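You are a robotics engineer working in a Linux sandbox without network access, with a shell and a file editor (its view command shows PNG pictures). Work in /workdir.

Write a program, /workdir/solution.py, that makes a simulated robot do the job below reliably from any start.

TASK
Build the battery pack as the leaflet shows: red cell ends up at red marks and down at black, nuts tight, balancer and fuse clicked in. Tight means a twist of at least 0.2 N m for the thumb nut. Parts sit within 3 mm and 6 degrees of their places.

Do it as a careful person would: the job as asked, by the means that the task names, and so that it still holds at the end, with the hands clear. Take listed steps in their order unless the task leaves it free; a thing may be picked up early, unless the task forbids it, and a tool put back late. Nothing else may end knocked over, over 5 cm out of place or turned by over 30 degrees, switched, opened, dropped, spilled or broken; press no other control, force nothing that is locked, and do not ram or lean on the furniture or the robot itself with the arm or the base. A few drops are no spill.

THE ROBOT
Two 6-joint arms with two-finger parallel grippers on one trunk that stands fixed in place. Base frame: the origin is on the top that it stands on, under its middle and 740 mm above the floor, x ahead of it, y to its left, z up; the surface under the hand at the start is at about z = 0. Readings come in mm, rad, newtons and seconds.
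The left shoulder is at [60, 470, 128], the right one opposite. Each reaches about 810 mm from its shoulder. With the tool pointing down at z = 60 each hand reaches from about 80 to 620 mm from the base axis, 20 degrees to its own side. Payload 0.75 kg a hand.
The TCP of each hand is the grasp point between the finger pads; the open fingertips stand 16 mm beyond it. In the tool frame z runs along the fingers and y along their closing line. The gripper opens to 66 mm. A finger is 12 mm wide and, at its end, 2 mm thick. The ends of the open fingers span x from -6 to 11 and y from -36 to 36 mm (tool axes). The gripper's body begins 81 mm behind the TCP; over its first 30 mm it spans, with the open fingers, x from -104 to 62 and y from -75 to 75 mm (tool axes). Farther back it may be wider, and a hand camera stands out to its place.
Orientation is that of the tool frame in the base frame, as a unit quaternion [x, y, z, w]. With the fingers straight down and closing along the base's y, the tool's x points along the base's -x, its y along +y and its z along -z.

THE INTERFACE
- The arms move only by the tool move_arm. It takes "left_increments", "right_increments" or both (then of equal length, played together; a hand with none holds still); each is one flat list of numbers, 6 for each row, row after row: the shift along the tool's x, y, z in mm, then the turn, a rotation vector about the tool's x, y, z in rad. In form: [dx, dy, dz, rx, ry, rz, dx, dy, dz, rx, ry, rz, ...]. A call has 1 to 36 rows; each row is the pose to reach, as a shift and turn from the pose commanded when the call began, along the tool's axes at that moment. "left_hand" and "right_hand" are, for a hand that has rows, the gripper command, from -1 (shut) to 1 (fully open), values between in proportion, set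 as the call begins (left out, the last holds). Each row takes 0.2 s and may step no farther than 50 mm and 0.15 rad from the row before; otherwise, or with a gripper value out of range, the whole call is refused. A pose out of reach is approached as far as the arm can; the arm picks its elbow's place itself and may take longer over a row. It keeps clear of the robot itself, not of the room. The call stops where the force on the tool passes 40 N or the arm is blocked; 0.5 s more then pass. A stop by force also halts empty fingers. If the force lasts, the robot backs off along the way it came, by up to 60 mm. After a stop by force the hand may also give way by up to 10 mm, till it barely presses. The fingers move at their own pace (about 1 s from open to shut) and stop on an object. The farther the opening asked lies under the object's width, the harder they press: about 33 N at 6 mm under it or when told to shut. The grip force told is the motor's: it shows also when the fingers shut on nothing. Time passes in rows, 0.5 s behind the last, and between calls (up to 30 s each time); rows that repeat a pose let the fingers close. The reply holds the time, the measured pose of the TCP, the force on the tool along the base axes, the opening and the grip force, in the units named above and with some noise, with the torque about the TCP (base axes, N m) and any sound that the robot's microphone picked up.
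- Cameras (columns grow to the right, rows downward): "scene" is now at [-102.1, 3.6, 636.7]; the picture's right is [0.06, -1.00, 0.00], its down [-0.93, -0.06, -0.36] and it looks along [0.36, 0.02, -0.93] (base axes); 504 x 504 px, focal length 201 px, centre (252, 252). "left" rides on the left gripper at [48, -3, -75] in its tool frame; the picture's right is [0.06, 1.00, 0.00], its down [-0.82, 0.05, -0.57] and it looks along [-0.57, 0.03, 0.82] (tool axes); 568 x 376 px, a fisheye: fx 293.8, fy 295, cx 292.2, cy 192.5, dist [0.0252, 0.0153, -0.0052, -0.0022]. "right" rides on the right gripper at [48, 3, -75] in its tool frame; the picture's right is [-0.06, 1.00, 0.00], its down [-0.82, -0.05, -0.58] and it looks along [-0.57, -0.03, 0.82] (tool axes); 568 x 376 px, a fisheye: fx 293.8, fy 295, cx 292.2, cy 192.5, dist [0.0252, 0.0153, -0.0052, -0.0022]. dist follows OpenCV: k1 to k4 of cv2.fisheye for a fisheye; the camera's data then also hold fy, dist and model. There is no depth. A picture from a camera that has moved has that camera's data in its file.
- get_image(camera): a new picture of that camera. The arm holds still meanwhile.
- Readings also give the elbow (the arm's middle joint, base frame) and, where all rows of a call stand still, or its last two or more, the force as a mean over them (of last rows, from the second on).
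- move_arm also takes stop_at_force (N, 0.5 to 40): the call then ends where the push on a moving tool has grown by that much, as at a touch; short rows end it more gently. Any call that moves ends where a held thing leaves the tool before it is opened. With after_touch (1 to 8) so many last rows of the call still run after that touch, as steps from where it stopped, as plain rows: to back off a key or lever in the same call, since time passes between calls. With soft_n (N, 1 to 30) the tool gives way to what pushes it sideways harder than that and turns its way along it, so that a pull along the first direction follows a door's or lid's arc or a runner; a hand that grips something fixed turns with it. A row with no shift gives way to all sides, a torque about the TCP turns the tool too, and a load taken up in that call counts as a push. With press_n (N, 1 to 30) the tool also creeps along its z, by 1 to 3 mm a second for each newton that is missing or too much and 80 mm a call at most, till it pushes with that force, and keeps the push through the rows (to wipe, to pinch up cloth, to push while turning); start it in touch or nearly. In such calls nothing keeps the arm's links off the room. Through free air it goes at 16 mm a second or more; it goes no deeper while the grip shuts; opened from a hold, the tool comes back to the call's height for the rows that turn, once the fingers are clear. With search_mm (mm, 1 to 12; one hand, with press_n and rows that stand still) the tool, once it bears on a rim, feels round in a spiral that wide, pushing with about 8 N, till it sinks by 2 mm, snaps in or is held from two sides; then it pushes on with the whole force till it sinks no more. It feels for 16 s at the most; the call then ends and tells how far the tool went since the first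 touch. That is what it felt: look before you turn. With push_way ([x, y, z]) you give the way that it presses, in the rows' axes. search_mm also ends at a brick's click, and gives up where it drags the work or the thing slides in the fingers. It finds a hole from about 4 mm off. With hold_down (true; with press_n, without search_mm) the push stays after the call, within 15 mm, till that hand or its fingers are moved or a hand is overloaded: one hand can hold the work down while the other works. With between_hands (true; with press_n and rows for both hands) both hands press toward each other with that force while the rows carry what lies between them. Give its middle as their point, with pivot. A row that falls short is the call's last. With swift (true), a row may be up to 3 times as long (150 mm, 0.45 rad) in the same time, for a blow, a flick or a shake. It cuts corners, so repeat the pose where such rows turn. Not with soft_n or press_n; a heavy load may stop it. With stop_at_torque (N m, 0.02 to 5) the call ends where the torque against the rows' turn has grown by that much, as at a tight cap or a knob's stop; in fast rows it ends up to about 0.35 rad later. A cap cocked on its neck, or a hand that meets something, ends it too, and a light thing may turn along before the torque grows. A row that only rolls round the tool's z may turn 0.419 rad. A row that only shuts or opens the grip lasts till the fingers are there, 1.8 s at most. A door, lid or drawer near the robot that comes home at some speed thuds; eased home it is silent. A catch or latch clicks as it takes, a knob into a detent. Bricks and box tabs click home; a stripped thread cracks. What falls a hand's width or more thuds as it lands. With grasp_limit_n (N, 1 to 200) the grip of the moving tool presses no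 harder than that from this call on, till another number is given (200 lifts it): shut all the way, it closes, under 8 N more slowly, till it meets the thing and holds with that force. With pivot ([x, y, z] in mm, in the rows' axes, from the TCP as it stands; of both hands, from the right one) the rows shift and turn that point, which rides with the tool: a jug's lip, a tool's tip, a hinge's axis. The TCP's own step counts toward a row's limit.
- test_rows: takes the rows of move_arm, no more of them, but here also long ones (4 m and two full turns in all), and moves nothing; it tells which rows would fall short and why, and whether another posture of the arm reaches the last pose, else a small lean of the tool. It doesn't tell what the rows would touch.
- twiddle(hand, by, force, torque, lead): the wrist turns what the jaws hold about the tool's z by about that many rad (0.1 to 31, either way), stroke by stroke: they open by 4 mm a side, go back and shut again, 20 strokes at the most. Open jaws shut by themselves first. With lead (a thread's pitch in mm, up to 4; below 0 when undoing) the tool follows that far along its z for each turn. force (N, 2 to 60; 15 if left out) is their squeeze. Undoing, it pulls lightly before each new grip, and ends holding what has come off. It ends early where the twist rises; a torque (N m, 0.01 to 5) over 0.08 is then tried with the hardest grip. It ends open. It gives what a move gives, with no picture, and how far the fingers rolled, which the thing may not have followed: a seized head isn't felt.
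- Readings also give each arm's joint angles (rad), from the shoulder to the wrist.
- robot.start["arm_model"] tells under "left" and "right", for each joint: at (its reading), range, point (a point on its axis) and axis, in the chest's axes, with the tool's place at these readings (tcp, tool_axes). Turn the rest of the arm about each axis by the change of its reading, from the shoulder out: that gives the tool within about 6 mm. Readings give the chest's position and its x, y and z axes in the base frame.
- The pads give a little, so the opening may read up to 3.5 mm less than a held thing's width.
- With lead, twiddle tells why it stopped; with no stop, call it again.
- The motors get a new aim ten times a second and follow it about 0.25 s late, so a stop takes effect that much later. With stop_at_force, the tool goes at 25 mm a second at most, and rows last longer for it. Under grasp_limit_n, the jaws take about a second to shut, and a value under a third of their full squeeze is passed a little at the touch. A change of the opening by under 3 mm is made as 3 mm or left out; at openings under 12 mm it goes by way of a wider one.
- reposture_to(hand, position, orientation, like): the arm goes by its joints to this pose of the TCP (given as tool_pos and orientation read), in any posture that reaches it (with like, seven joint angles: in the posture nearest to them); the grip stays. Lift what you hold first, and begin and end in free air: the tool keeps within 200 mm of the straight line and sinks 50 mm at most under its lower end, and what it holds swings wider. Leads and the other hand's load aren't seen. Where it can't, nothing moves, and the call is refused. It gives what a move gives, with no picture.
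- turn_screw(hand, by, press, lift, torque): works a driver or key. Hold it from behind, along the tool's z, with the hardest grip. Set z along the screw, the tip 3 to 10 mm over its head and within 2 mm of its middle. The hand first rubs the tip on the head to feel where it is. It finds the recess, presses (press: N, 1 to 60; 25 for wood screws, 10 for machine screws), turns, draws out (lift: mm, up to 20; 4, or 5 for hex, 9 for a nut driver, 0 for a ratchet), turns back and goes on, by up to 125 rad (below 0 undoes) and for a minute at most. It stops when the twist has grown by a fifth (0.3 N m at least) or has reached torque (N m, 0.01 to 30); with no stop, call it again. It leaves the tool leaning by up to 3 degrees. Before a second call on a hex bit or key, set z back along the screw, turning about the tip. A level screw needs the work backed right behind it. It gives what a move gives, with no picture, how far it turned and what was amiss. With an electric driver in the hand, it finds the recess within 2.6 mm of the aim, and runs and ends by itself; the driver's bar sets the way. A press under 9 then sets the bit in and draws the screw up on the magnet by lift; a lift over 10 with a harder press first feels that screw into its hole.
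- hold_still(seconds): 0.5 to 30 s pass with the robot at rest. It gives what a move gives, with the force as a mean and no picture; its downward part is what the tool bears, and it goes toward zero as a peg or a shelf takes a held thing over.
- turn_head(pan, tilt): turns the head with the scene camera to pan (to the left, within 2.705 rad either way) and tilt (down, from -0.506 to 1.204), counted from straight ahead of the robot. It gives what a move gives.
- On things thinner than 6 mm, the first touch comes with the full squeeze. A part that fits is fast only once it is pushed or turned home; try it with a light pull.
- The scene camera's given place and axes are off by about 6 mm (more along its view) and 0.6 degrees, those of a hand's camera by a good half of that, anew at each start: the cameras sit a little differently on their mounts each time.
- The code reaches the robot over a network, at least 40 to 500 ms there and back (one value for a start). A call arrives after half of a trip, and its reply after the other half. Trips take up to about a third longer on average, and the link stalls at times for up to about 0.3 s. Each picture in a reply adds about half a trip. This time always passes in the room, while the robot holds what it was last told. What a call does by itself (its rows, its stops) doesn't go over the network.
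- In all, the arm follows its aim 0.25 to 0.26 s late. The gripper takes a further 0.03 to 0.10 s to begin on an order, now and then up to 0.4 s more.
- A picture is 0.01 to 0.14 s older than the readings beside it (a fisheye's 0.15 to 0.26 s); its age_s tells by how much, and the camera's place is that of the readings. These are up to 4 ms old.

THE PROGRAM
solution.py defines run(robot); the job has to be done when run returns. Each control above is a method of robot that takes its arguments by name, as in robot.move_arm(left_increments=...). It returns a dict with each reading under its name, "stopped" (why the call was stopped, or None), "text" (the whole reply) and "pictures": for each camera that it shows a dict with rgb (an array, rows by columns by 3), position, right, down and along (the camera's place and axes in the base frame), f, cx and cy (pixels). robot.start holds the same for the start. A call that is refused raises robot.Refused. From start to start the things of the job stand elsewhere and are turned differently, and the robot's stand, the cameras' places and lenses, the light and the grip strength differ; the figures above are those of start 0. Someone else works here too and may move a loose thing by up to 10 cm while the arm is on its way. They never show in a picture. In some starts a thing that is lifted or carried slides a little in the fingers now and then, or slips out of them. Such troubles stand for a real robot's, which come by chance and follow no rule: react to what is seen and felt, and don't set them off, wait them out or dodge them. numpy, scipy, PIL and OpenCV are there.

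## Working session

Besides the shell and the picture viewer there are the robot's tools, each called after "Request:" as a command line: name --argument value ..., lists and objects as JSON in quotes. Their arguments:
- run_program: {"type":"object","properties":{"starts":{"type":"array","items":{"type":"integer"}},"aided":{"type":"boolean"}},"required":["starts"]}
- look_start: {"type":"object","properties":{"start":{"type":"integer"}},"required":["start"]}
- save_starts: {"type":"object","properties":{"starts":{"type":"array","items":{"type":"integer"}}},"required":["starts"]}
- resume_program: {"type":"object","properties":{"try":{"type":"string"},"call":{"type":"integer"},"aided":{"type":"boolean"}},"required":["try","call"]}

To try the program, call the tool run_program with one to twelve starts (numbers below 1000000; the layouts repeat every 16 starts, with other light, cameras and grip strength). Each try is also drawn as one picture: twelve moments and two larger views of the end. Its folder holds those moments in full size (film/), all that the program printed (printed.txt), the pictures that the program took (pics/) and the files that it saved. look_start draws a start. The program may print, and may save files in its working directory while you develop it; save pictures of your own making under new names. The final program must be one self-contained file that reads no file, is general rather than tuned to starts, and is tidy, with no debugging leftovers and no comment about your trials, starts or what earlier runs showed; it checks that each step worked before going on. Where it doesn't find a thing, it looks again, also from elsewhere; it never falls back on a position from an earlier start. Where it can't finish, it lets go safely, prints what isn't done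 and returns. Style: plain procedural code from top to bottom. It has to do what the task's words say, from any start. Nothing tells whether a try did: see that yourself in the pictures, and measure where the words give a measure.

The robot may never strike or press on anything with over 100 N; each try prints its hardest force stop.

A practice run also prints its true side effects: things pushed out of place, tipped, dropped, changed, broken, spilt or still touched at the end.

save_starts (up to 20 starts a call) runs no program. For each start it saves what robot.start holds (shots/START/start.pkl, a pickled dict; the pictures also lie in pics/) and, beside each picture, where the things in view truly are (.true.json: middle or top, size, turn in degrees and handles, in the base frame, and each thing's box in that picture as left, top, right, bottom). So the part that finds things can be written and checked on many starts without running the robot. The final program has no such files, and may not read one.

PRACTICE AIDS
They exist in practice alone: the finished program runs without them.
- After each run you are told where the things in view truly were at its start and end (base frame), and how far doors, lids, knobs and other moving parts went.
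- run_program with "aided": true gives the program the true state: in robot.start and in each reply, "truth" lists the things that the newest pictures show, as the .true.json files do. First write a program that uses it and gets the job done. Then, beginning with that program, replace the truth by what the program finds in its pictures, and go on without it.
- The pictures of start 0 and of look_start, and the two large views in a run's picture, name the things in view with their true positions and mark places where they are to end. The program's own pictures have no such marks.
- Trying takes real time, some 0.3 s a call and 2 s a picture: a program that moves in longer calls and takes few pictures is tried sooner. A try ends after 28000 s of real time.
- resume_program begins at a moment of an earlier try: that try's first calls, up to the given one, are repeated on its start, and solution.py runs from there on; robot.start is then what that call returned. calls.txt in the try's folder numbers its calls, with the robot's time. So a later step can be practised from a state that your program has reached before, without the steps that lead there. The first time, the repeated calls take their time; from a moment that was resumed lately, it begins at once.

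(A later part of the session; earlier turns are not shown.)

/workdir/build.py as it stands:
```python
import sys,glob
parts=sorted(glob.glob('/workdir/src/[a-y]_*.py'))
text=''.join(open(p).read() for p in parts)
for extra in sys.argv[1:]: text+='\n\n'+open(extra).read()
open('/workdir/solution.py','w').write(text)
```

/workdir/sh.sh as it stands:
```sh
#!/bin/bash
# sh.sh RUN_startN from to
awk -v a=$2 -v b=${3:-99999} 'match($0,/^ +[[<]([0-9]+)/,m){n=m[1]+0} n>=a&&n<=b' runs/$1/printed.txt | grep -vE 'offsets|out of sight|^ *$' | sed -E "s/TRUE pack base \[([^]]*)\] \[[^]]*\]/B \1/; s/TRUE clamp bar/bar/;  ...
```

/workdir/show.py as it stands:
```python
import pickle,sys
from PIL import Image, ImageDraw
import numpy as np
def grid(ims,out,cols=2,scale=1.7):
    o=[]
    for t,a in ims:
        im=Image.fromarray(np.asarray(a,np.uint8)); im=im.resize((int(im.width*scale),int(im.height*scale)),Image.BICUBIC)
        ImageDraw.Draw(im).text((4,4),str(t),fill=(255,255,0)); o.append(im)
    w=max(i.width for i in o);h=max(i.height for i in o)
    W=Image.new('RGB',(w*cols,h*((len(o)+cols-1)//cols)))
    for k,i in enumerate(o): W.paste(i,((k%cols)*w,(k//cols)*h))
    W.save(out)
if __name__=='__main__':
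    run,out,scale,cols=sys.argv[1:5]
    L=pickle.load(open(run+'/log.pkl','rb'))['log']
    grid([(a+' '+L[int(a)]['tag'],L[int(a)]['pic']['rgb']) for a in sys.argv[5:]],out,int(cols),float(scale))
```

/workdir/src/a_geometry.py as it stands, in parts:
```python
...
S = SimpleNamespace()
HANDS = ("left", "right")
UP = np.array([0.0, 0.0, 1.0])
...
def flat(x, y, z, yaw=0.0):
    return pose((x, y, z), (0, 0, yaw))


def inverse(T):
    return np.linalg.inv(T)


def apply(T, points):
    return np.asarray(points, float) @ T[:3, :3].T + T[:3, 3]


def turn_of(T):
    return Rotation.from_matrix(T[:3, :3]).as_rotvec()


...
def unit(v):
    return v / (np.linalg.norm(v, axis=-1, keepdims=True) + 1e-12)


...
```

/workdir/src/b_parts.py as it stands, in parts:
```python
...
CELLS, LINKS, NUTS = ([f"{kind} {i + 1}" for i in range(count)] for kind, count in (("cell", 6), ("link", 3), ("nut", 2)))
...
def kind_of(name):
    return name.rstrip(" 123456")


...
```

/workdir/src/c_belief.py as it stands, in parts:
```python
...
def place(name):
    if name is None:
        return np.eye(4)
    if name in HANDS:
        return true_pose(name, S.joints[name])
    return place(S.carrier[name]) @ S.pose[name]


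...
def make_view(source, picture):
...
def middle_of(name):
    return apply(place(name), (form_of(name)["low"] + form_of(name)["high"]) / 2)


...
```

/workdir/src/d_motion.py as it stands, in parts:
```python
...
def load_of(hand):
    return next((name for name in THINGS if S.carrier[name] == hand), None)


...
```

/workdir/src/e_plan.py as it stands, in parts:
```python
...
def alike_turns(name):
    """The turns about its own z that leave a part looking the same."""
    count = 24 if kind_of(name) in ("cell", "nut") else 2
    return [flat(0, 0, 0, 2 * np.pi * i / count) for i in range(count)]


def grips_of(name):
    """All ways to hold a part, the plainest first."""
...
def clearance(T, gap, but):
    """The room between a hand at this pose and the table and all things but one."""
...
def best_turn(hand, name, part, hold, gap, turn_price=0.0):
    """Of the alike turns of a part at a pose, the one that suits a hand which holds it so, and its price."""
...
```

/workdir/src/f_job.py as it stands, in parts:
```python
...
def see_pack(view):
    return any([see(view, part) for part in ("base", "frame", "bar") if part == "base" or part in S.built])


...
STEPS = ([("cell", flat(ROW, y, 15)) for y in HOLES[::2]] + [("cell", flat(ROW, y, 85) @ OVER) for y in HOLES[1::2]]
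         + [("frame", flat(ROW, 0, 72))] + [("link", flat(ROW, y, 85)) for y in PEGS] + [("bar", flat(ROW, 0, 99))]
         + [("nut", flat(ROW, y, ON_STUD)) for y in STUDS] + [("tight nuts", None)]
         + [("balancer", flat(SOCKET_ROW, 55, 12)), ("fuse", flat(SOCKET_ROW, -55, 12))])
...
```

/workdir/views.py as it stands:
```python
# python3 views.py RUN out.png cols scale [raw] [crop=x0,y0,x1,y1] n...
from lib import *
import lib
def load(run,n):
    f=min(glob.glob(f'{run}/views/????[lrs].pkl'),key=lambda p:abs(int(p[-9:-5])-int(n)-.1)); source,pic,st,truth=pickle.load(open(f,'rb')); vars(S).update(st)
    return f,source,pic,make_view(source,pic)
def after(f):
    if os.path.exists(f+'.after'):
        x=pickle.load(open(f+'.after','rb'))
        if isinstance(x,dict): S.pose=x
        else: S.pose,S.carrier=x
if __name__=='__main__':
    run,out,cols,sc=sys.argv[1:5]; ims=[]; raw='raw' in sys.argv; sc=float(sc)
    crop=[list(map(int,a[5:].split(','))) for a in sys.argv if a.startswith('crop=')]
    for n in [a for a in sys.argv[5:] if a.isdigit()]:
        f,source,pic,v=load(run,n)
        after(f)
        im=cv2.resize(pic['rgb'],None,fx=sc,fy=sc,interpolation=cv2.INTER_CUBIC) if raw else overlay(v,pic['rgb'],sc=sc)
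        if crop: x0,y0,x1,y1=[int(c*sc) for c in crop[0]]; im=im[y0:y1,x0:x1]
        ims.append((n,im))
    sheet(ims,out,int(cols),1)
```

View /workdir/v/a.png

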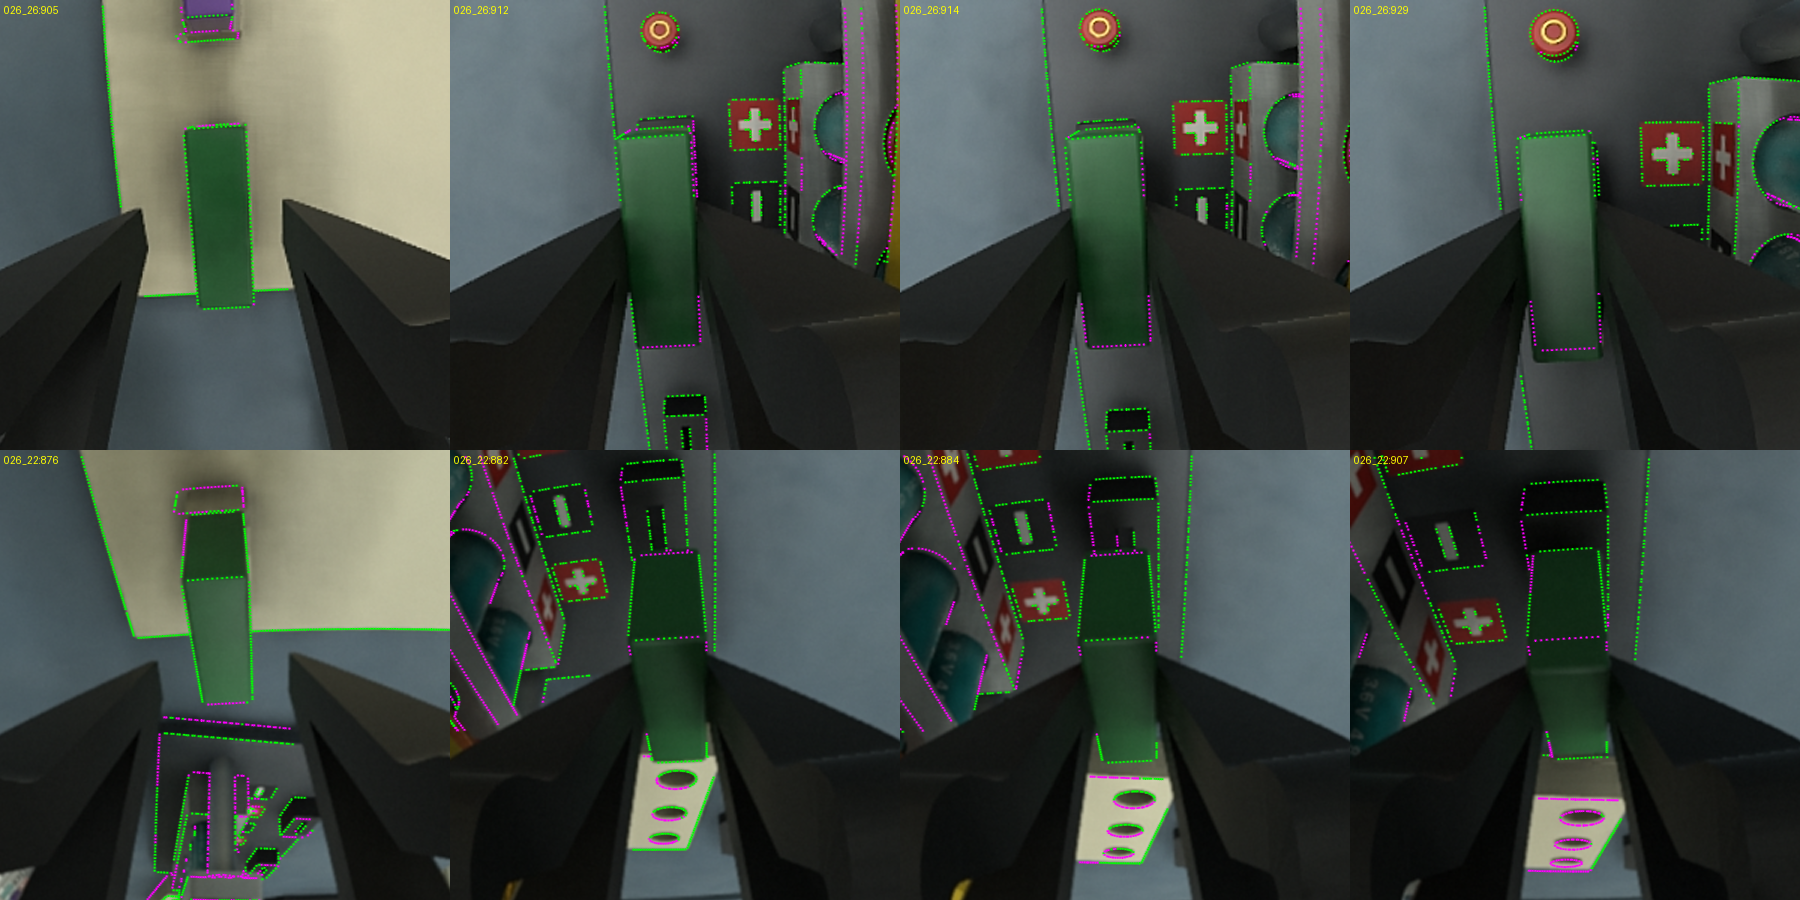

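```bash
cd /workdir; cat lib.py | head -30; cat > t13.py <<'E'
# in-hand error before and after the first in-hand fit
from views import *
import re
TN=dict(cell='round cell',frame='cell frame',bar='clamp bar',link='cell link',nut='thumb nut',balancer='balancer module',fuse='fuse')
def err(name,tr):
    b=[t for t in tr if t['name']=='pack base']
    if not b: return None
    B=flat(*b[0]['centre'][:2],0,np.radians(b[0]['yaw']+90)); me=apply(inverse(place('base')),middle_of(name))
    t=min((t for t in tr if t['name']==TN[kind_of(name)]),key=lambda t:np.linalg.norm(apply(inverse(B),t['centre'])-me),default=None)
    if not t: return None
    e=B[:3,:3]@(me-apply(inverse(B),t['centre'])); H=place(S.carrier[name])[:3,:3]; x=unit(H[:,0]*(1,1,0))
    return np.r_[e@x,e@np.cross(UP,x),e[2],np.degrees(np.arccos(min(1,abs(place(name)[2,2]))))-t['tilt']]
def firsts(d):
    seen=set()
    for f in sorted(glob.glob(d+'/views/????[lr].pkl')):
        source,pic,st,tr=pickle.load(open(f,'rb')); vars(S).update(st); name=load_of(source)
        if name and (name,source) not in seen and np.linalg.norm((place(name)-place('base'))[:2,3])<140 and abs(place(name)[2,2])>0.9 and place(source)[2,2]<-0.6:
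            seen.add((name,source)); yield f,source,pic,tr,name
if __name__=='__main__':
  rows={}
  for d in sorted(glob.glob('runs/026_start*'))[int(sys.argv[1])::2]:
    for f,source,pic,tr,name in firsts(d):
        v=make_view(source,pic); see_pack(v); e0=err(name,tr); after(f); e1=err(name,tr)
        if e0 is not None: rows.setdefault(kind_of(name),[]).append((f,source,e0,e1))
  pickle.dump(rows,open(f'/tmp/rows{sys.argv[1]}.pkl','wb'))
E
python3 build.py; export OMP_NUM_THREADS=1; python3 t13.py 0 & python3 t13.py 1; wait; cat > t13b.py <<'E'
import pickle,numpy as np
np.set_printoptions(precision=1,suppress=True)
R={}
for i in (0,1):
    for k,v in pickle.load(open(f'/tmp/rows{i}.pkl','rb')).items(): R.setdefault(k,[]).extend(v)
for k,v in R.items():
    a=np.array([r[2] for r in v]); b=np.array([r[3] for r in v])
    print(k,len(v),'before',np.median(a,0),a.std(0),'after',np.median(b,0),b.std(0))
    for r in v:
        if k in('nut','balancer','fuse') or abs(r[2][:3]).max()>4: print('    ',r[0][14:16],r[0][-9:-4],r[2],r[3])
E
python3 t13b.py
```

```text
import glob,pickle,sys,time,json,os
for _p in sorted(glob.glob('/workdir/src/[a-y]_*.py')): exec(compile(open(_p).read(),_p,'exec'))
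from show import grid as sheet
np.set_printoptions(precision=2,suppress=True,linewidth=200)
def overlay(view,rgb,names=None,sc=2):
    im=cv2.resize(np.uint8(rgb),None,fx=sc,fy=sc,interpolation=cv2.INTER_CUBIC); cam=view['camera']
    for n in names or known():
        e,st=visible_edges(view,place(cam),form_of(n),place(n),scenery())
        if not len(e): continue
        px,nr,_=edge_pixels(view,relative(cam,n),e); o,w=nearest_edges(view,px,nr,st,2)
        for u,ok in zip(px,(w>.4)&(abs(o)<1)): cv2.circle(im,(int((u[0]+.5)*sc*16-8),int((u[1]+.5)*sc*16-8)),9,(0,255,0) if ok else (255,0,255),-1,cv2.LINE_AA,4)
    return im
cell 72 before [  0.1   0.   -1.3 -88.1] [ 0.7  0.6  2.9 88.8] after [  0.5  -0.   -1.  -86.3] [ 0.6  0.5  1.3 88.6]
     24 0088l [  -0.9    0.1   16.4 -177.6] [   1.2   -0.     9.4 -172.6]
     25 0017l [ 0.8  0.1 15.7 -0.2] [0.8 0.  0.1 0.3]
frame 12 before [-0.8 -0.3 -0.5  0.2] [1.1 0.5 1.4 7.8] after [-0.6 -0.3 -0.6  0.2] [1.  0.5 0.5 7.8]
link 31 before [ 0.2  0.4 -1.4 -0.3] [0.6 0.4 0.7 0.4] after [ 0.2  0.3 -1.7  0.3] [0.6 0.4 0.7 0.6]
bar 9 before [ 1.1  0.5 -1.6  0.3] [0.6 0.4 0.6 0.3] after [ 0.4  0.5 -2.   0.3] [0.8 0.4 0.7 0.2]
nut 27 before [-0.3  0.3 -2.6 -0.2] [0.6 0.7 1.  0.9] after [-1.2  0.3 -3.7  1.5] [0.5 0.8 0.7 0.7]
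     16 0300r [-1.  -0.3 -3.1 -0. ] [-1.5 -0.3 -2.9  1.8]
     16 0323l [-0.8 -0.1 -2.3  0.4] [-1.4 -0.1 -3.7  1.7]
     16 0390r [ 0.5 -0.2 -2.6 -0.1] [-1.  -0.2 -4.   1.5]
     20 0309r [ 0.1 -0.  -1.3  0.2] [-1.   0.1 -2.3  1.9]
     20 0329l [-0.1 -0.3 -2.3  0.7] [-0.5 -0.3 -3.4  2.2]
     20 0390r [-0.4  0.6  0.9 -3.8] [-0.8  0.8 -3.1  1. ]
     22 0313r [ 0.   0.7 -3.2 -0.3] [-0.9  0.7 -4.2  1.5]
     22 0333l [ 0.2  1.1 -2.3 -0.5] [-1.2  1.1 -4.3  2.1]
     22 0399r [-0.   1.4 -4.6 -0.2] [-1.1  1.4 -5.5  1.2]
     24 0316r [ 0.   0.8 -2.4 -0.5] [-1.1  0.8 -3.   1.6]
     24 0341l [-0.3 -1.2 -2.6 -0.8] [-1.4 -1.2 -4.5  1.6]
     24 0406r [-0.9  1.6 -2.8 -0.8] [-1.7  1.7 -3.6  1.1]
     26 0299r [-0.4  0.3 -3.  -0.2] [-0.8  0.4 -3.4  1.3]
     26 0321l [-1.4 -0.  -2.2  0.4] [-2.1 -0.1 -4.   1.8]
     26 0386r [-0.3  1.4 -2.7 -1.2] [-1.2  1.6 -3.7  0.5]
     17 0285r [-0.8  0.3 -2.6 -0.1] [-1.2  0.4 -3.9  0.8]
     17 0306l [ 0.1  0.3 -1.8  0.7] [-0.3  0.3 -2.9  1.2]
     17 0367r [ 0.1 -1.  -4.   0.4] [-0.1 -1.  -4.5  2. ]
     19 0298r [ 0.1  0.7 -2.7 -0. ] [-1.1  0.9 -3.6  1.6]
     19 0318l [ 0.8  0.2 -2.1 -1.5] [-0.2  0.2 -3.5 -1.1]
     19 0379r [-1.5  1.2 -4.7 -1.1] [-1.7  1.3 -5.5  1.4]
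     23 0281r [-0.5  1.3 -3.4 -0.1] [-1.3  1.3 -4.1  2. ]
     23 0302l [-1.5 -0.5 -2.2 -0.7] [-1.8 -0.5 -3.8  0.1]
     23 0363r [-0.9  0.3 -2.9 -1. ] [-2.   0.5 -4.4  1.1]
     25 0297r [-1.  -0.5 -2.1  0.3] [-1.9 -0.4 -3.1  2. ]
     25 0318l [-0.1 -0.1 -2.6 -0.2] [-0.5 -0.1 -4.2  0.1]
     25 0381r [-0.8 -0.4 -1.8 -0.6] [-1.7 -0.3 -3.7  1.3]
balancer 4 before [ 0.1  0.2 -2.9 -0.2] [1.3 0.7 0.5 0.8] after [-1.6  0.2 -3.8  0.4] [1.  0.5 0.4 0.5]
     22 0882r [ 0.4  0.2 -2.7  1. ] [-1.4  0.2 -3.7  0.6]
     26 0912r [ 0.8 -0.7 -2.6 -0.3] [ 0.3 -0.4 -4.5 -0.2]
     17 0605l [-2.5  0.2 -3.9 -0. ] [-2.2  0.2 -3.5  1.1]
     23 0600r [-0.1  1.3 -3.1 -1.2] [-1.8  1.1 -3.9  0.2]
fuse 2 before [-0.   0.7 -3.2 -1. ] [0.7 0.4 0.  0.9] after [-0.8  0.7 -5.   1.5] [1.  0.6 0.7 2.9]
     17 0632r [-0.8  1.  -3.2 -0.1] [-1.8  1.3 -5.7  4.4]
     23 0628r [ 0.7  0.3 -3.2 -1.9] [ 0.2  0.1 -4.3 -1.3]
```

```bash
cd /workdir; python3 - <<'E'
import pickle
L=pickle.load(open('runs/026_start22/calls.pkl','rb'))
seen=set()
for c,n,k,o in L:
    s=o.get('stopped')
    if s and s[18:70] not in seen: seen.add(s[18:70]); print(c,s)
tr=pickle.load(open('runs/026_start17/views/0652l.pkl','rb'))[3]
for t in tr:
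    if t['name'] in('thumb nut','balancer module','fuse'): print(t)
E
for s in 17 22 23 26; do echo == $s; awk '/^--- 13/{f=1} /^--- 14/{f=0} f' runs/026_start$s/printed.txt | grep -E "^(TURN|  TRUE|Setback)" | awk '/TRUE/{t=$0; next} {print $0 " |" t}' | sed -E 's/TURN nut //; s/TRUE//; s/base \[[^]]*\] \[[^]]*\]//; s/ count [0-9.]+//' | cut -c1-150 | awk '{ if ($7>0.06 || $5=="True" || /Setback/) print NR": "$0 }' | head -30; done
```

```text
513 stopped in row 5 (left hand): the torque grew by the amount asked; the commanded pose is now the measured one
770 stopped in row 4 (right hand): the torque grew by the amount asked; the commanded pose is now the measured one
1075 stopped in row 2 (right hand): the force on the tool passed its limit at 40 N (the readings are from after the stop); the commanded pose is now the measured one
{'name': 'thumb nut', 'centre': [286.0, 194.0, 116.0], 'size': [26.0, 26.0, 14.0], 'yaw': -134.0, 'tilt': 0, 'foot_top_z': [109.0, 123.0]}
{'name': 'thumb nut', 'centre': [202.0, -5.0, 116.0], 'size': [26.0, 26.0, 14.0], 'yaw': -133.0, 'tilt': 0, 'foot_top_z': [109.0, 123.0]}
{'name': 'balancer module', 'centre': [212.0, 167.0, 34.0], 'size': [44.0, 14.0, 39.0], 'yaw': 68.0, 'tilt': 1, 'foot_top_z': [14.0, 54.0]}
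{'name': 'fuse', 'centre': [169.0, 66.0, 30.0], 'size': [29.0, 12.0, 31.0], 'yaw': -112.0, 'tilt': 1, 'foot_top_z': [14.0, 45.0]}
== 17
1: 1 lim 0.36 stop False twist 0.10 |    -113 0; nut [286, 194, 116] [109, 123] 103 0; nut [202, -5, 116] [109, 123] 120 0
9: 1 lim 0.34 stop False twist 0.10 |    -113 0; nut [286, 194, 116] [109, 123] -54 0; nut [202, -5, 116] [109, 123] 120 0
10: 1 lim 0.33 stop False twist 0.10 |    -113 0; nut [286, 194, 116] [109, 123] -74 0; nut [202, -5, 116] [109, 123] 120 0
11: 1 lim 0.32 stop False twist 0.21 |    -113 0; nut [286, 194, 116] [109, 123] -93 0; nut [202, -5, 116] [109, 123] 120 0
12: 1 lim 0.30 stop False twist 0.44 |    -113 0; nut [286, 194, 116] [109, 123] -113 0; nut [202, -5, 116] [109, 123] 120 0
13: 1 lim 0.28 stop False twist 0.23 |    -113 0; nut [286, 194, 116] [109, 123] -130 0; nut [202, -5, 116] [109, 123] 120 0
14: 1 lim 0.27 stop True twist -0.39 |    -113 0; nut [286, 194, 116] [109, 123] -131 0; nut [202, -5, 116] [109, 123] 120 0
15: 1 lim 0.26 stop False twist 0.17 |    -113 0; nut [286, 194, 116] [109, 123] -133 0; nut [202, -5, 116] [109, 123] 120 0
16: 1 lim 0.24 stop True twist -0.34 |    -113 0; nut [286, 194, 116] [109, 123] -134 0; nut [202, -5, 116] [109, 123] 120 0
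17: 2 lim 0.36 stop False twist 0.10 |    -113 0; nut [286, 194, 116] [109, 123] -134 0; nut [202, -5, 116] [109, 123] 120 0
18: 2 lim 0.34 stop False twist 0.10 |    -113 0; nut [286, 194, 116] [109, 123] -134 0; nut [202, -5, 116] [109, 123] 100 0
19: 2 lim 0.33 stop False twist 0.16 |    -113 0; nut [286, 194, 116] [109, 123] -134 0; nut [202, -5, 116] [109, 123] 79 0
20: 2 lim 0.32 stop False twist 0.16 |    -113 0; nut [286, 194, 116] [109, 123] -134 0; nut [202, -5, 116] [109, 123] 59 0
21: 2 lim 0.30 stop False twist 0.20 |    -113 0; nut [286, 194, 116] [109, 123] -134 0; nut [202, -5, 116] [109, 123] 43 0
22: 2 lim 0.28 stop False twist 0.23 |    -113 0; nut [286, 194, 116] [109, 123] -134 0; nut [202, -5, 116] [109, 123] 24 0
23: 2 lim 0.27 stop False twist 0.21 |    -113 0; nut [286, 194, 116] [109, 123] -134 0; nut [202, -5, 116] [109, 123] 5 0
24: 2 lim 0.26 stop False twist 0.22 |    -113 0; nut [286, 194, 116] [109, 123] -134 0; nut [202, -5, 116] [109, 123] -15 0
25: 2 lim 0.24 stop False twist 0.26 |    -113 0; nut [286, 194, 116] [109, 123] -134 0; nut [202, -5, 116] [109, 123] -34 0
26: 2 lim 0.22 stop False twist 0.27 |    -113 0; nut [286, 194, 116] [109, 123] -134 0; nut [202, -5, 116] [109, 123] -54 0
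27: 2 lim 0.22 stop False twist 0.31 |    -113 0; nut [286, 194, 116] [109, 123] -134 0; nut [202, -5, 116] [109, 123] -58 0
28: 2 lim 0.22 stop False twist 0.32 |    -113 0; nut [286, 194, 116] [109, 123] -134 0; nut [202, -5, 116] [109, 123] -78 0
29: 2 lim 0.22 stop False twist 0.21 |    -113 0; nut [286, 194, 116] [109, 123] -134 0; nut [202, -5, 116] [109, 123] -97 0
30: 2 lim 0.22 stop False twist 0.36 |    -113 0; nut [286, 194, 116] [109, 123] -134 0; nut [202, -5, 116] [109, 123] -107 0
31: 2 lim 0.22 stop False twist 0.32 |    -113 0; nut [286, 194, 116] [109, 123] -134 0; nut [202, -5, 116] [109, 123] -125 0
32: 2 lim 0.22 stop True twist -0.38 |    -113 0; nut [286, 194, 116] [109, 123] -134 0; nut [202, -5, 116] [109, 123] -125 0
33: 2 lim 0.22 stop True twist -0.37 |    -113 0; nut [286, 194, 116] [109, 123] -134 0; nut [202, -5, 116] [109, 123] -130 0
== 22
2: 1 lim 0.36 stop False twist 0.07 |    -93 0; nut [232, 202, 117] [110, 124] 72 0; nut [219, -14, 116] [109, 123] 86 0
4: 1 lim 0.36 stop False twist 0.10 |    -93 0; nut [232, 202, 117] [110, 124] 31 0; nut [219, -14, 116] [109, 123] 86 0
5: 1 lim 0.34 stop False twist 0.08 |    -93 0; nut [232, 202, 117] [110, 124] 11 0; nut [219, -14, 116] [109, 123] 86 0
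6: 1 lim 0.34 stop False twist 0.07 |    -93 0; nut [232, 202, 116] [109, 124] -9 0; nut [219, -14, 116] [109, 123] 86 0
17: 1 lim 0.34 stop False twist 0.12 |    -93 0; nut [232, 202, 116] [109, 123] 131 0; nut [219, -14, 116] [109, 123] 86 0
18: 1 lim 0.33 stop False twist 0.14 |    -93 0; nut [232, 202, 116] [109, 123] 111 0; nut [219, -14, 116] [109, 123] 86 0
19: 1 lim 0.32 stop False twist 0.24 |    -93 0; nut [232, 202, 116] [109, 123] 95 0; nut [219, -14, 116] [109, 123] 86 0
20: 1 lim 0.30 stop False twist 0.11 |    -93 0; nut [232, 202, 116] [109, 123] 77 0; nut [219, -14, 116] [109, 123] 86 0
21: 1 lim 0.28 stop True twist -0.18 |    -93 0; nut [232, 202, 116] [109, 123] 69 0; nut [219, -14, 116] [109, 123] 86 0
22: 1 lim 0.27 stop False twist 0.18 |    -93 0; nut [232, 202, 116] [109, 123] 67 0; nut [219, -14, 116] [109, 123] 86 0
23: 1 lim 0.26 stop False twist 0.10 |    -93 0; nut [232, 202, 116] [109, 123] 66 0; nut [219, -14, 116] [109, 123] 86 0
24: 1 lim 0.24 stop False twist 0.32 |    -93 0; nut [232, 202, 116] [109, 123] 66 0; nut [219, -14, 116] [109, 123] 86 0
25: 1 lim 0.22 stop False twist 0.29 |    -93 0; nut [232, 202, 116] [109, 123] 65 0; nut [219, -14, 116] [109, 123] 86 0
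26: 1 lim 0.22 stop False twist 0.14 |    -93 0; nut [232, 202, 116] [109, 123] 64 0; nut [219, -14, 116] [109, 123] 86 0
27: 1 lim 0.22 stop True twist -0.23 |    -93 0; nut [232, 202, 116] [109, 123] 63 0; nut [219, -14, 116] [109, 123] 86 0
28: 2 lim 0.36 stop False twist 0.11 |    -93 0; nut [232, 202, 116] [109, 123] 63 0; nut [219, -14, 116] [109, 123] 86 0
29: 2 lim 0.34 stop False twist 0.14 |    -93 0; nut [232, 202, 116] [109, 123] 63 0; nut [219, -14, 116] [109, 123] 66 0
30: 2 lim 0.33 stop False twist 0.13 |    -93 0; nut [232, 202, 116] [109, 123] 63 0; nut [219, -14, 116] [109, 123] 46 0
31: 2 lim 0.32 stop False twist 0.19 |    -93 0; nut [232, 202, 116] [109, 123] 63 0; nut [219, -14, 116] [109, 123] 27 0
32: 2 lim 0.30 stop False twist 0.09 |    -93 0; nut [232, 202, 116] [109, 123] 63 0; nut [219, -14, 116] [109, 123] 8 0
33: 2 lim 0.30 stop False twist 0.17 |    -93 0; nut [232, 202, 116] [109, 123] 63 0; nut [219, -14, 116] [109, 123] -1 0
34: 2 lim 0.28 stop False twist 0.21 |    -93 0; nut [232, 202, 116] [109, 123] 63 0; nut [219, -14, 116] [109, 123] -19 0
35: 2 lim 0.27 stop False twist 0.23 |    -93 0; nut [232, 202, 116] [109, 123] 63 0; nut [219, -14, 116] [109, 123] -38 0
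36: 2 lim 0.26 stop False twist 0.21 |    -93 0; nut [232, 202, 116] [109, 123] 63 0; nut [219, -14, 116] [109, 123] -58 0
37: 2 lim 0.24 stop False twist 0.21 |    -93 0; nut [232, 202, 116] [109, 123] 63 0; nut [219, -14, 116] [109, 123] -77 0
38: 2 lim 0.22 stop False twist 0.25 |    -93 0; nut [232, 202, 116] [109, 123] 63 0; nut [219, -14, 116] [109, 123] -78 0
41: 2 lim 0.22 stop False twist 0.28 |    -93 0; nut [232, 202, 116] [109, 123] 63 0; nut [219, -14, 116] [109, 123] -108 0
43: 2 lim 0.22 stop False twist 0.36 |    -93 0; nut [232, 202, 116] [109, 123] 63 0; nut [219, -14, 116] [109, 123] -119 0
45: 2 lim 0.22 stop False twist 0.32 |    -93 0; nut [232, 202, 116] [109, 123] 63 0; nut [219, -14, 116] [109, 123] -134 0
47: 2 lim 0.22 stop False twist 0.28 |    -93 0; nut [232, 202, 116] [109, 123] 63 0; nut [219, -14, 116] [109, 123] -147 0
== 23
6: 1 lim 0.36 stop False twist 0.08 |    -77 0; nut [204, 157, 116] [109, 123] -1 0; nut [254, -54, 116] [109, 123] 76 0
7: 1 lim 0.36 stop False twist 0.08 |    -77 0; nut [204, 157, 116] [109, 123] -22 0; nut [254, -54, 116] [109, 123] 76 0
10: 1 lim 0.36 stop False twist 0.30 |    -77 0; nut [204, 157, 116] [109, 123] -81 0; nut [254, -54, 116] [109, 123] 76 0
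11: 1 lim 0.34 stop False twist 0.29 |    -77 0; nut [204, 157, 116] [109, 123] -100 0; nut [254, -54, 116] [109, 123] 76 0
12: 1 lim 0.33 stop False twist 0.13 |    -77 0; nut [204, 157, 116] [109, 123] -104 0; nut [254, -54, 116] [109, 123] 76 0
13: 1 lim 0.32 stop False twist 0.40 |    -77 0; nut [204, 157, 116] [109, 123] -109 0; nut [254, -54, 116] [109, 123] 76 0
14: 1 lim 0.30 stop False twist 0.30 |    -77 0; nut [204, 157, 116] [109, 123] -113 0; nut [254, -54, 116] [109, 123] 76 0
15: 1 lim 0.28 stop False twist 0.31 |    -77 0; nut [204, 157, 116] [109, 123] -113 0; nut [254, -54, 116] [109, 123] 76 0
16: 1 lim 0.27 stop True twist -0.32 |    -77 0; nut [204, 157, 116] [109, 123] -114 0; nut [254, -54, 116] [109, 123] 76 0
17: 1 lim 0.26 stop False twist 0.23 |    -77 0; nut [204, 157, 116] [109, 123] -114 0; nut [254, -54, 116] [109, 123] 76 0
18: 1 lim 0.24 stop True twist -0.34 |    -77 0; nut [204, 157, 116] [109, 123] -115 0; nut [254, -54, 116] [109, 123] 76 0
19: 2 lim 0.36 stop False twist 0.11 |    -77 0; nut [204, 157, 116] [109, 123] -115 0; nut [254, -54, 116] [109, 123] 76 0
20: 2 lim 0.34 stop False twist 0.18 |    -77 0; nut [204, 157, 116] [109, 123] -115 0; nut [254, -54, 116] [109, 123] 56 0
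21: 2 lim 0.33 stop False twist 0.19 |    -77 0; nut [204, 157, 116] [109, 123] -115 0; nut [254, -54, 116] [109, 123] 36 0
22: 2 lim 0.32 stop False twist 0.22 |    -77 0; nut [204, 157, 116] [109, 123] -115 0; nut [254, -54, 116] [109, 123] 16 0
23: 2 lim 0.30 stop False twist 0.26 |    -77 0; nut [204, 157, 116] [109, 123] -115 0; nut [254, -54, 116] [109, 123] 4 0
24: 2 lim 0.28 stop False twist 0.27 |    -77 0; nut [204, 157, 116] [109, 123] -115 0; nut [254, -54, 116] [109, 123] -15 0
25: 2 lim 0.27 stop False twist 0.36 |    -77 0; nut [204, 157, 116] [109, 123] -115 0; nut [254, -54, 116] [109, 123] -34 0
26: 2 lim 0.26 stop False twist 0.21 |    -77 0; nut [204, 157, 116] [109, 123] -115 0; nut [254, -54, 116] [109, 123] -53 0
27: 2 lim 0.24 stop False twist 0.34 |    -77 0; nut [204, 157, 116] [109, 123] -115 0; nut [254, -54, 116] [109, 123] -66 0
28: 2 lim 0.22 stop False twist 0.41 |    -77 0; nut [204, 157, 116] [109, 123] -115 0; nut [254, -54, 116] [109, 123] -74 0
29: 2 lim 0.22 stop True twist -0.27 |    -77 0; nut [204, 157, 116] [109, 123] -115 0; nut [254, -54, 116] [109, 123] -93 0
30: 2 lim 0.22 stop False twist 0.25 |    -77 0; nut [204, 157, 116] [109, 123] -115 0; nut [254, -54, 116] [109, 123] -100 0
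31: 2 lim 0.22 stop True twist -0.37 |    -77 0; nut [204, 157, 116] [109, 123] -115 0; nut [254, -54, 116] [109, 123] -101 0
== 26
2: 1 lim 0.36 stop False twist 0.10 |    -90 0; nut [236, 160, 116] [109, 123] 64 0; nut [236, -56, 116] [109, 123] 73 0
4: 1 lim 0.34 stop False twist 0.07 |    -90 0; nut [236, 160, 116] [109, 123] 24 0; nut [236, -56, 116] [109, 123] 73 0
5: 1 lim 0.34 stop False twist 0.08 |    -90 0; nut [236, 160, 116] [109, 123] 4 0; nut [236, -56, 116] [109, 123] 73 0
6: 1 lim 0.34 stop False twist 0.09 |    -90 0; nut [236, 160, 116] [109, 123] -16 0; nut [236, -56, 116] [109, 123] 73 0
10: 1 lim 0.33 stop False twist 0.08 |    -90 0; nut [236, 160, 116] [109, 123] -96 0; nut [236, -56, 116] [109, 123] 73 0
11: 1 lim 0.33 stop False twist 0.15 |    -90 0; nut [236, 160, 116] [109, 123] -116 0; nut [236, -56, 116] [109, 123] 73 0
12: 1 lim 0.32 stop False twist 0.26 |    -90 0; nut [236, 160, 116] [109, 123] -137 0; nut [236, -56, 116] [109, 123] 73 0
13: 1 lim 0.30 stop False twist 0.13 |    -90 0; nut [236, 160, 116] [109, 123] -155 0; nut [236, -56, 116] [109, 123] 73 0
14: 1 lim 0.28 stop False twist 0.27 |    -90 0; nut [236, 160, 116] [109, 123] -157 0; nut [236, -56, 116] [109, 123] 73 0
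15: 1 lim 0.27 stop False twist 0.30 |    -90 0; nut [236, 160, 116] [109, 123] -162 0; nut [236, -56, 116] [109, 123] 73 0
16: 1 lim 0.26 stop False twist 0.10 |    -90 0; nut [236, 160, 116] [109, 123] -162 0; nut [236, -56, 116] [109, 123] 73 0
17: 1 lim 0.24 stop False twist 0.18 |    -90 0; nut [236, 160, 116] [109, 123] -163 0; nut [236, -56, 116] [109, 123] 73 0
18: 1 lim 0.22 stop False twist 0.31 |    -90 0; nut [236, 160, 116] [109, 123] -164 0; nut [236, -56, 116] [109, 123] 73 0
19: 1 lim 0.22 stop False twist 0.22 |    -90 0; nut [236, 160, 116] [109, 123] -164 0; nut [236, -56, 116] [109, 123] 73 0
20: 1 lim 0.22 stop True twist -0.25 |    -90 0; nut [236, 160, 116] [109, 123] -165 0; nut [236, -56, 116] [109, 123] 73 0
21: 1 lim 0.22 stop False twist 0.09 |    -90 0; nut [236, 160, 116] [109, 123] -165 0; nut [236, -56, 116] [109, 123] 73 0
22: 1 lim 0.22 stop False twist 0.28 |    -90 0; nut [236, 160, 116] [109, 123] -165 0; nut [236, -56, 116] [109, 123] 73 0
23: 1 lim 0.22 stop True twist -0.20 |    -90 0; nut [236, 160, 116] [109, 123] -166 0; nut [236, -56, 116] [109, 123] 73 0
24: 2 lim 0.36 stop False twist 0.09 |    -90 0; nut [236, 160, 116] [109, 123] -166 0; nut [236, -56, 116] [109, 123] 73 0
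25: 2 lim 0.36 stop False twist 0.08 |    -90 0; nut [236, 160, 116] [109, 123] -166 0; nut [236, -56, 116] [109, 123] 58 0
26: 2 lim 0.36 stop False twist 0.13 |    -90 0; nut [236, 160, 116] [109, 123] -166 0; nut [236, -56, 116] [109, 123] 38 0
27: 2 lim 0.34 stop False twist 0.13 |    -90 0; nut [236, 160, 116] [109, 123] -166 0; nut [236, -56, 116] [109, 123] 19 0
28: 2 lim 0.33 stop False twist 0.18 |    -90 0; nut [236, 160, 116] [109, 123] -166 0; nut [236, -56, 116] [109, 123] 8 0
29: 2 lim 0.32 stop False twist 0.16 |    -90 0; nut [236, 160, 116] [109, 123] -166 0; nut [236, -56, 116] [109, 123] -12 0
30: 2 lim 0.30 stop False twist 0.23 |    -90 0; nut [236, 160, 116] [109, 123] -166 0; nut [236, -56, 116] [109, 123] -32 0
31: 2 lim 0.28 stop False twist 0.19 |    -90 0; nut [236, 160, 116] [109, 123] -166 0; nut [236, -56, 116] [109, 123] -51 0
32: 2 lim 0.27 stop False twist 0.21 |    -90 0; nut [236, 160, 116] [109, 123] -166 0; nut [236, -56, 116] [109, 123] -70 0
33: 2 lim 0.26 stop False twist 0.25 |    -90 0; nut [236, 160, 116] [109, 123] -166 0; nut [236, -56, 116] [109, 123] -73 0
34: 2 lim 0.24 stop False twist 0.26 |    -90 0; nut [236, 160, 116] [109, 123] -166 0; nut [236, -56, 116] [109, 123] -93 0
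35: 2 lim 0.22 stop False twist 0.11 |    -90 0; nut [236, 160, 116] [109, 123] -166 0; nut [236, -56, 116] [109, 123] -112 0
```

```bash
cd /workdir; grep -c "lim 0.15 stop True" runs/026_start*/printed.txt | paste -sd' '; grep -h -o "heard: .*" runs/026_start*/printed.txt | sort | uniq -c; cat > t14.py <<'E'
from views import *
def state(path):
    vars(S).update(pickle.load(open(path,'rb'))[1])
state('runs/026_start18/mark_8.pkl')
for n in LINKS: print(n,S.carrier[n],place(n)[:3,3],np.degrees(turn_of(place(n))))
name='link 3'; seat=STEPS[9][1]
for g in grips_of(name)[:9]:
    for hand in HANDS:
        print(hand,round(g.price,1),'pick',best_turn(hand,name,place(name),g.hand,g.width+16)[0],'place',best_turn(hand,name,place('base')@seat,g.hand,g.width+6)[0],[round(clearance(place('base')@seat@t@g.hand,g.width+6,name),2) for t in alike_turns(name)],[round(clearance(place(name)@t@g.hand,g.width+16,name),2) for t in alike_turns(name)])
E
python3 t14.py; W=130 ./sh.sh 026_start27 228 250; W=130 ./sh.sh 026_start21 176 192 | head -30
```

```text
runs/026_start16/printed.txt:0 runs/026_start17/printed.txt:0 runs/026_start18/printed.txt:0 runs/026_start19/printed.txt:0 runs/026_start20/printed.txt:0 runs/026_start21/printed.txt:0 runs/026_start22/printed.txt:0 runs/026_start23/printed.txt:0 runs/026_start24/printed.txt:0 runs/026_start25/printed.txt:0 runs/026_start26/printed.txt:0 runs/026_start27/printed.txt:0
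      4 heard: snap
link 1 base [230.18 119.4   84.39] [ 0.38 -0.28  1.76]
link 2 base [232.2   59.23  86.16] [ 1.35 -0.34  2.14]
link 3 parts tray [ 194.46 -244.28   16.08] [-121.12   12.81  120.85]
left 0.0 pick inf place 0.0159566810809058 [np.float64(3.73), np.float64(3.73)] [np.float64(-62.28), np.float64(-62.28)]
right 0.0 pick inf place 0.02202392147516336 [np.float64(3.73), np.float64(3.73)] [np.float64(-62.28), np.float64(-62.28)]
left 1.0 pick inf place 0.8492823453045724 [np.float64(4.7), np.float64(3.54)] [np.float64(-62.25), np.float64(-62.3)]
right 1.0 pick inf place 0.7776709971195342 [np.float64(4.7), np.float64(3.54)] [np.float64(-62.25), np.float64(-62.3)]
left 1.0 pick inf place 0.06270535679409511 [np.float64(3.57), np.float64(4.7)] [np.float64(-62.3), np.float64(-62.25)]
right 1.0 pick inf place 0.07650829581802238 [np.float64(3.57), np.float64(4.7)] [np.float64(-62.3), np.float64(-62.25)]
left 2.0 pick inf place 1.1442648410274678 [np.float64(4.5), np.float64(3.39)] [np.float64(-62.2), np.float64(-62.3)]
right 2.0 pick inf place 1.0971588444947447 [np.float64(4.5), np.float64(3.39)] [np.float64(-62.2), np.float64(-62.3)]
left 2.0 pick inf place 0.14506265088712056 [np.float64(3.45), np.float64(4.65)] [np.float64(-62.3), np.float64(-62.21)]
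right 2.0 pick inf place 0.17218632004408574 [np.float64(3.45), np.float64(4.65)] [np.float64(-62.3), np.float64(-62.21)]
left 3.0 pick inf place 1.077274745324505 [np.float64(4.44), np.float64(3.55)] [np.float64(-62.15), np.float64(-62.3)]
right 3.0 pick inf place 1.0342601960798272 [np.float64(4.44), np.float64(3.55)] [np.float64(-62.15), np.float64(-62.3)]
left 3.0 pick inf place 0.3310755836579431 [np.float64(3.58), np.float64(4.41)] [np.float64(-62.3), np.float64(-62.16)]
right 3.0 pick inf place 0.37744235365523676 [np.float64(3.58), np.float64(4.41)] [np.float64(-62.3), np.float64(-62.16)]
left 4.0 pick inf place inf [np.float64(-10.84), np.float64(3.98)] [np.float64(-62.08), np.float64(-62.3)]
right 4.0 pick inf place 0.9795068918895757 [np.float64(-10.84), np.float64(3.98)] [np.float64(-62.08), np.float64(-62.3)]
left 4.0 pick inf place 0.8573367135540197 [np.float64(4.0), np.float64(3.94)] [np.float64(-62.3), np.float64(-62.09)]
right 4.0 pick inf place 0.8789402696487014 [np.float64(4.0), np.float64(3.94)] [np.float64(-62.3), np.float64(-62.09)]
 <228> parts tray: 0.93 step [-3.1 1.8 -3.8 0.1 -0.8 0.1] 
 <228> link 2: 0.76 step [ 0.3 -0.8 1.3 0.3 0.1 0.5] 
 [229] r r4 t=429.8 p=[181, -251.5, 43.8] F=[-1, 1.6, 3.6] gap=33 
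 <230> parts tray: 0.88 step [-0.4 0.8 0.4 -0. 0.1 -0.1] 
 <230> link 2: 0.90 step [-0.1 -0.3 0.5 0.1 0.1 -0.1] 
 [231] r r2 t=431.5 p=[182.4, -252, 47.5] F=[3.1, 6.4, -2.4] gap=33 
 [232] r r5 t=433.1 p=[180.6, -252.6, 27.6] F=[1.2, 0.5, 4.4] gap=33 
 [233] r r2 {h: -1.0} t=434.3 p=[180.2, -252.4, 27.4] F=[1.3, 2.7, 4.2] gap=15 
 [234] r r5 t=435.9 p=[179.5, -253.6, 52.9] F=[-0.1, -1.5, -5.8] gap=15 
 [235] r r23 t=441.4 p=[198, 65.6, 138.6] F=[4.4, 17.5, 3.8] gap=15 
 <236> base: 0.93 step [ 7.1 -0.9 3.6 0.2 -0. -0.6] 
 <236> frame: 0.97 step [ 0.4 1.2 0.3 -0.7 0. 0.1] 
 <236> link 2: 0.89 step [ 0. 0.1 0.5 -0.8 0.3 -0.7] 
 [237] r r3 t=444.6 p=[206.7, 63.9, 120.2] F=[5.4, 22.8, 4.1] gap=15 
 <238> base: 0.95 step [-0.3 -0.8 -0.4 -0.1 0. -0. ] 
 <238> frame: 0.96 step [-0.1 0.1 0.2 0. -0. 0. ] 
 <238> link 2: 0.81 step [-0. 0. -0.1 -0.1 0.1 0. ] 
 [239] r r2 t=446.5 p=[202.8, 63.1, 123.4] F=[5.8, 21.5, 3] gap=15 
 [240] r r2 t=447.5 p=[203.5, 63.1, 125.2] F=[-5.6, -19.1, -3.9] gap=15 
 [241] r r2 t=448.5 p=[203.6, 63.7, 118] F=[2.6, 11.2, 3.7] gap=15 
 [242] r r2 t=449.5 p=[204, 62.9, 122.5] F=[0.2, 0, -5.4] gap=15 
 [243] r r2 t=450.5 p=[205.2, 63.7, 122.2] F=[5.9, 20.9, 3.2] gap=15 
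 [244] r r2 t=451.5 p=[205.9, 63.2, 125.5] F=[2.7, 8.5, -1.2] gap=15 
 [245] r r2 t=452.5 p=[203.2, 64.7, 125.1] F=[1.1, 1, 3.4] gap=15 
 [246] r r2 t=453.5 p=[204, 64.1, 122.5] F=[1, 6.2, 4] gap=15 
 [247] r r4 t=454.9 p=[204.1, 63.8, 116.8] F=[-1.6, -2.7, 2] gap=15 
 [248] r r4 t=456.3 p=[204, 63.7, 107.7] F=[1.4, 5.1, 4] gap=15 
 [249] r r2 t=457.4 p=[204.1, 63.8, 106.7] F=[1.7, 8.9, 7.7] gap=15 
 <250> base: 0.91 step [-0.1 -0.6 0.3 -0.1 -0. 0.1] 
 <250> frame: 0.91 step [-0. 0.4 0. -0.1 0.1 0.1] 
 <250> link 2: 0.82 step [-0. -0.2 0.3 -0.4 -0. 0.1] 
 [176] l r4 t=356.1 p=[229.4, 11.4, 124.7] F=[0.9, -0.7, 2.3] gap=31.4 
 [177] l r5 t=357.8 p=[229.1, 11.8, 114.1] F=[-1.3, -0.8, 2.1] gap=31.4 
 [178] l r5 t=359.4 p=[229, 11.6, 104.6] F=[-1.1, -1.3, 2.9] gap=31.4 
 [179] l r5 t=361 p=[229.3, 12.1, 94.8] F=[-0.1, -0.3, 4.4] gap=31.4 
 [180] l r3 t=362.2 p=[229, 11.7, 90.1] F=[0.5, -1.3, 3] gap=31.4 
 <181> base: 0.97 step [ 0. -0.4 -0.2 -0. -0.1 -0. ] 
 <181> frame: 0.85 step [ 0. 0. 0. 0.1 -0. 0. ] 
 [182] l r2 {h: 0.254} t=364.6 p=[229.4, 11.5, 88.3] F=[1.2, -2.4, 1.5] gap=41.3 
 [183] l r5 t=366.3 p=[230, 11.7, 133.9] F=[-0.4, -0.1, -5.1] gap=41.3 
 <184> base: 0.96 step [ 0.1 0.2 0. 0. -0. 0.1] 
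 <184> frame: 0.89 step [ 0.1 -0.5 0. 0.1 -0.1 -0.2] 
== mark 6 call 184 t=366.3 real=961
--- 7 link
 [185] l r19 t=371.9 p=[233.3, 390.3, 199.4] F=[3.9, -3.7, 3.5] gap=41.3 
 [186] r r25 {h: -0.030} t=377.7 p=[215.1, -194, 82.2] F=[0.2, 1.2, 4.5] gap=33 
 <187> parts tray: 0.89 step [-1.6 1.3 -2.1 0. -0.3 -0.2] 
 <187> link 2: 0.05 NOT SEEN step [ 0. 0. 0. -0. 0. 0.] 
Setback: the link 2 isn't where it was
 [188] r r25 {h: 1.0} t=384 p=[235.9, -192, 143.8] F=[-0.3, 1.3, 3.9] gap=65.9 
 <189> base: 0.85 step [-2.2 0.3 2.2 0.6 0.9 0.1] 
 <189> parts tray: 0.96 step [ 1.1 -0.4 1.7 -0.2 -0.2 0.2] 
 <189> parts tray: 0.96 step [ 0. -0. 0. 0. -0. 0.] 
 <189> link 2: 0.00 NOT SEEN step [ 0. 0. 0. 0. -0. -0.] 
 [190] r r7 {h: 1.0} t=387.6 p=[236.1, -193.4, 200.1] F=[0.7, 0.1, -4.6] gap=65.9 
 <191> base: 0.88 step [-0.4 -0.3 0.1 -0. 0. 0.1] 
 <191> parts tray: 0.94 step [ 0.1 0.2 -0.3 0. -0. 0. ] 
 <191> link 2: 0.97 step [ 0.1 -0.1 0.1 0. 0.1 0.3] 
 <191> FIND link 2 True [ 254.7 -202.5 7.8] 
Setback: no grip gets the link 2 to its place
Setback: no grip gets the link 2 to its place
```

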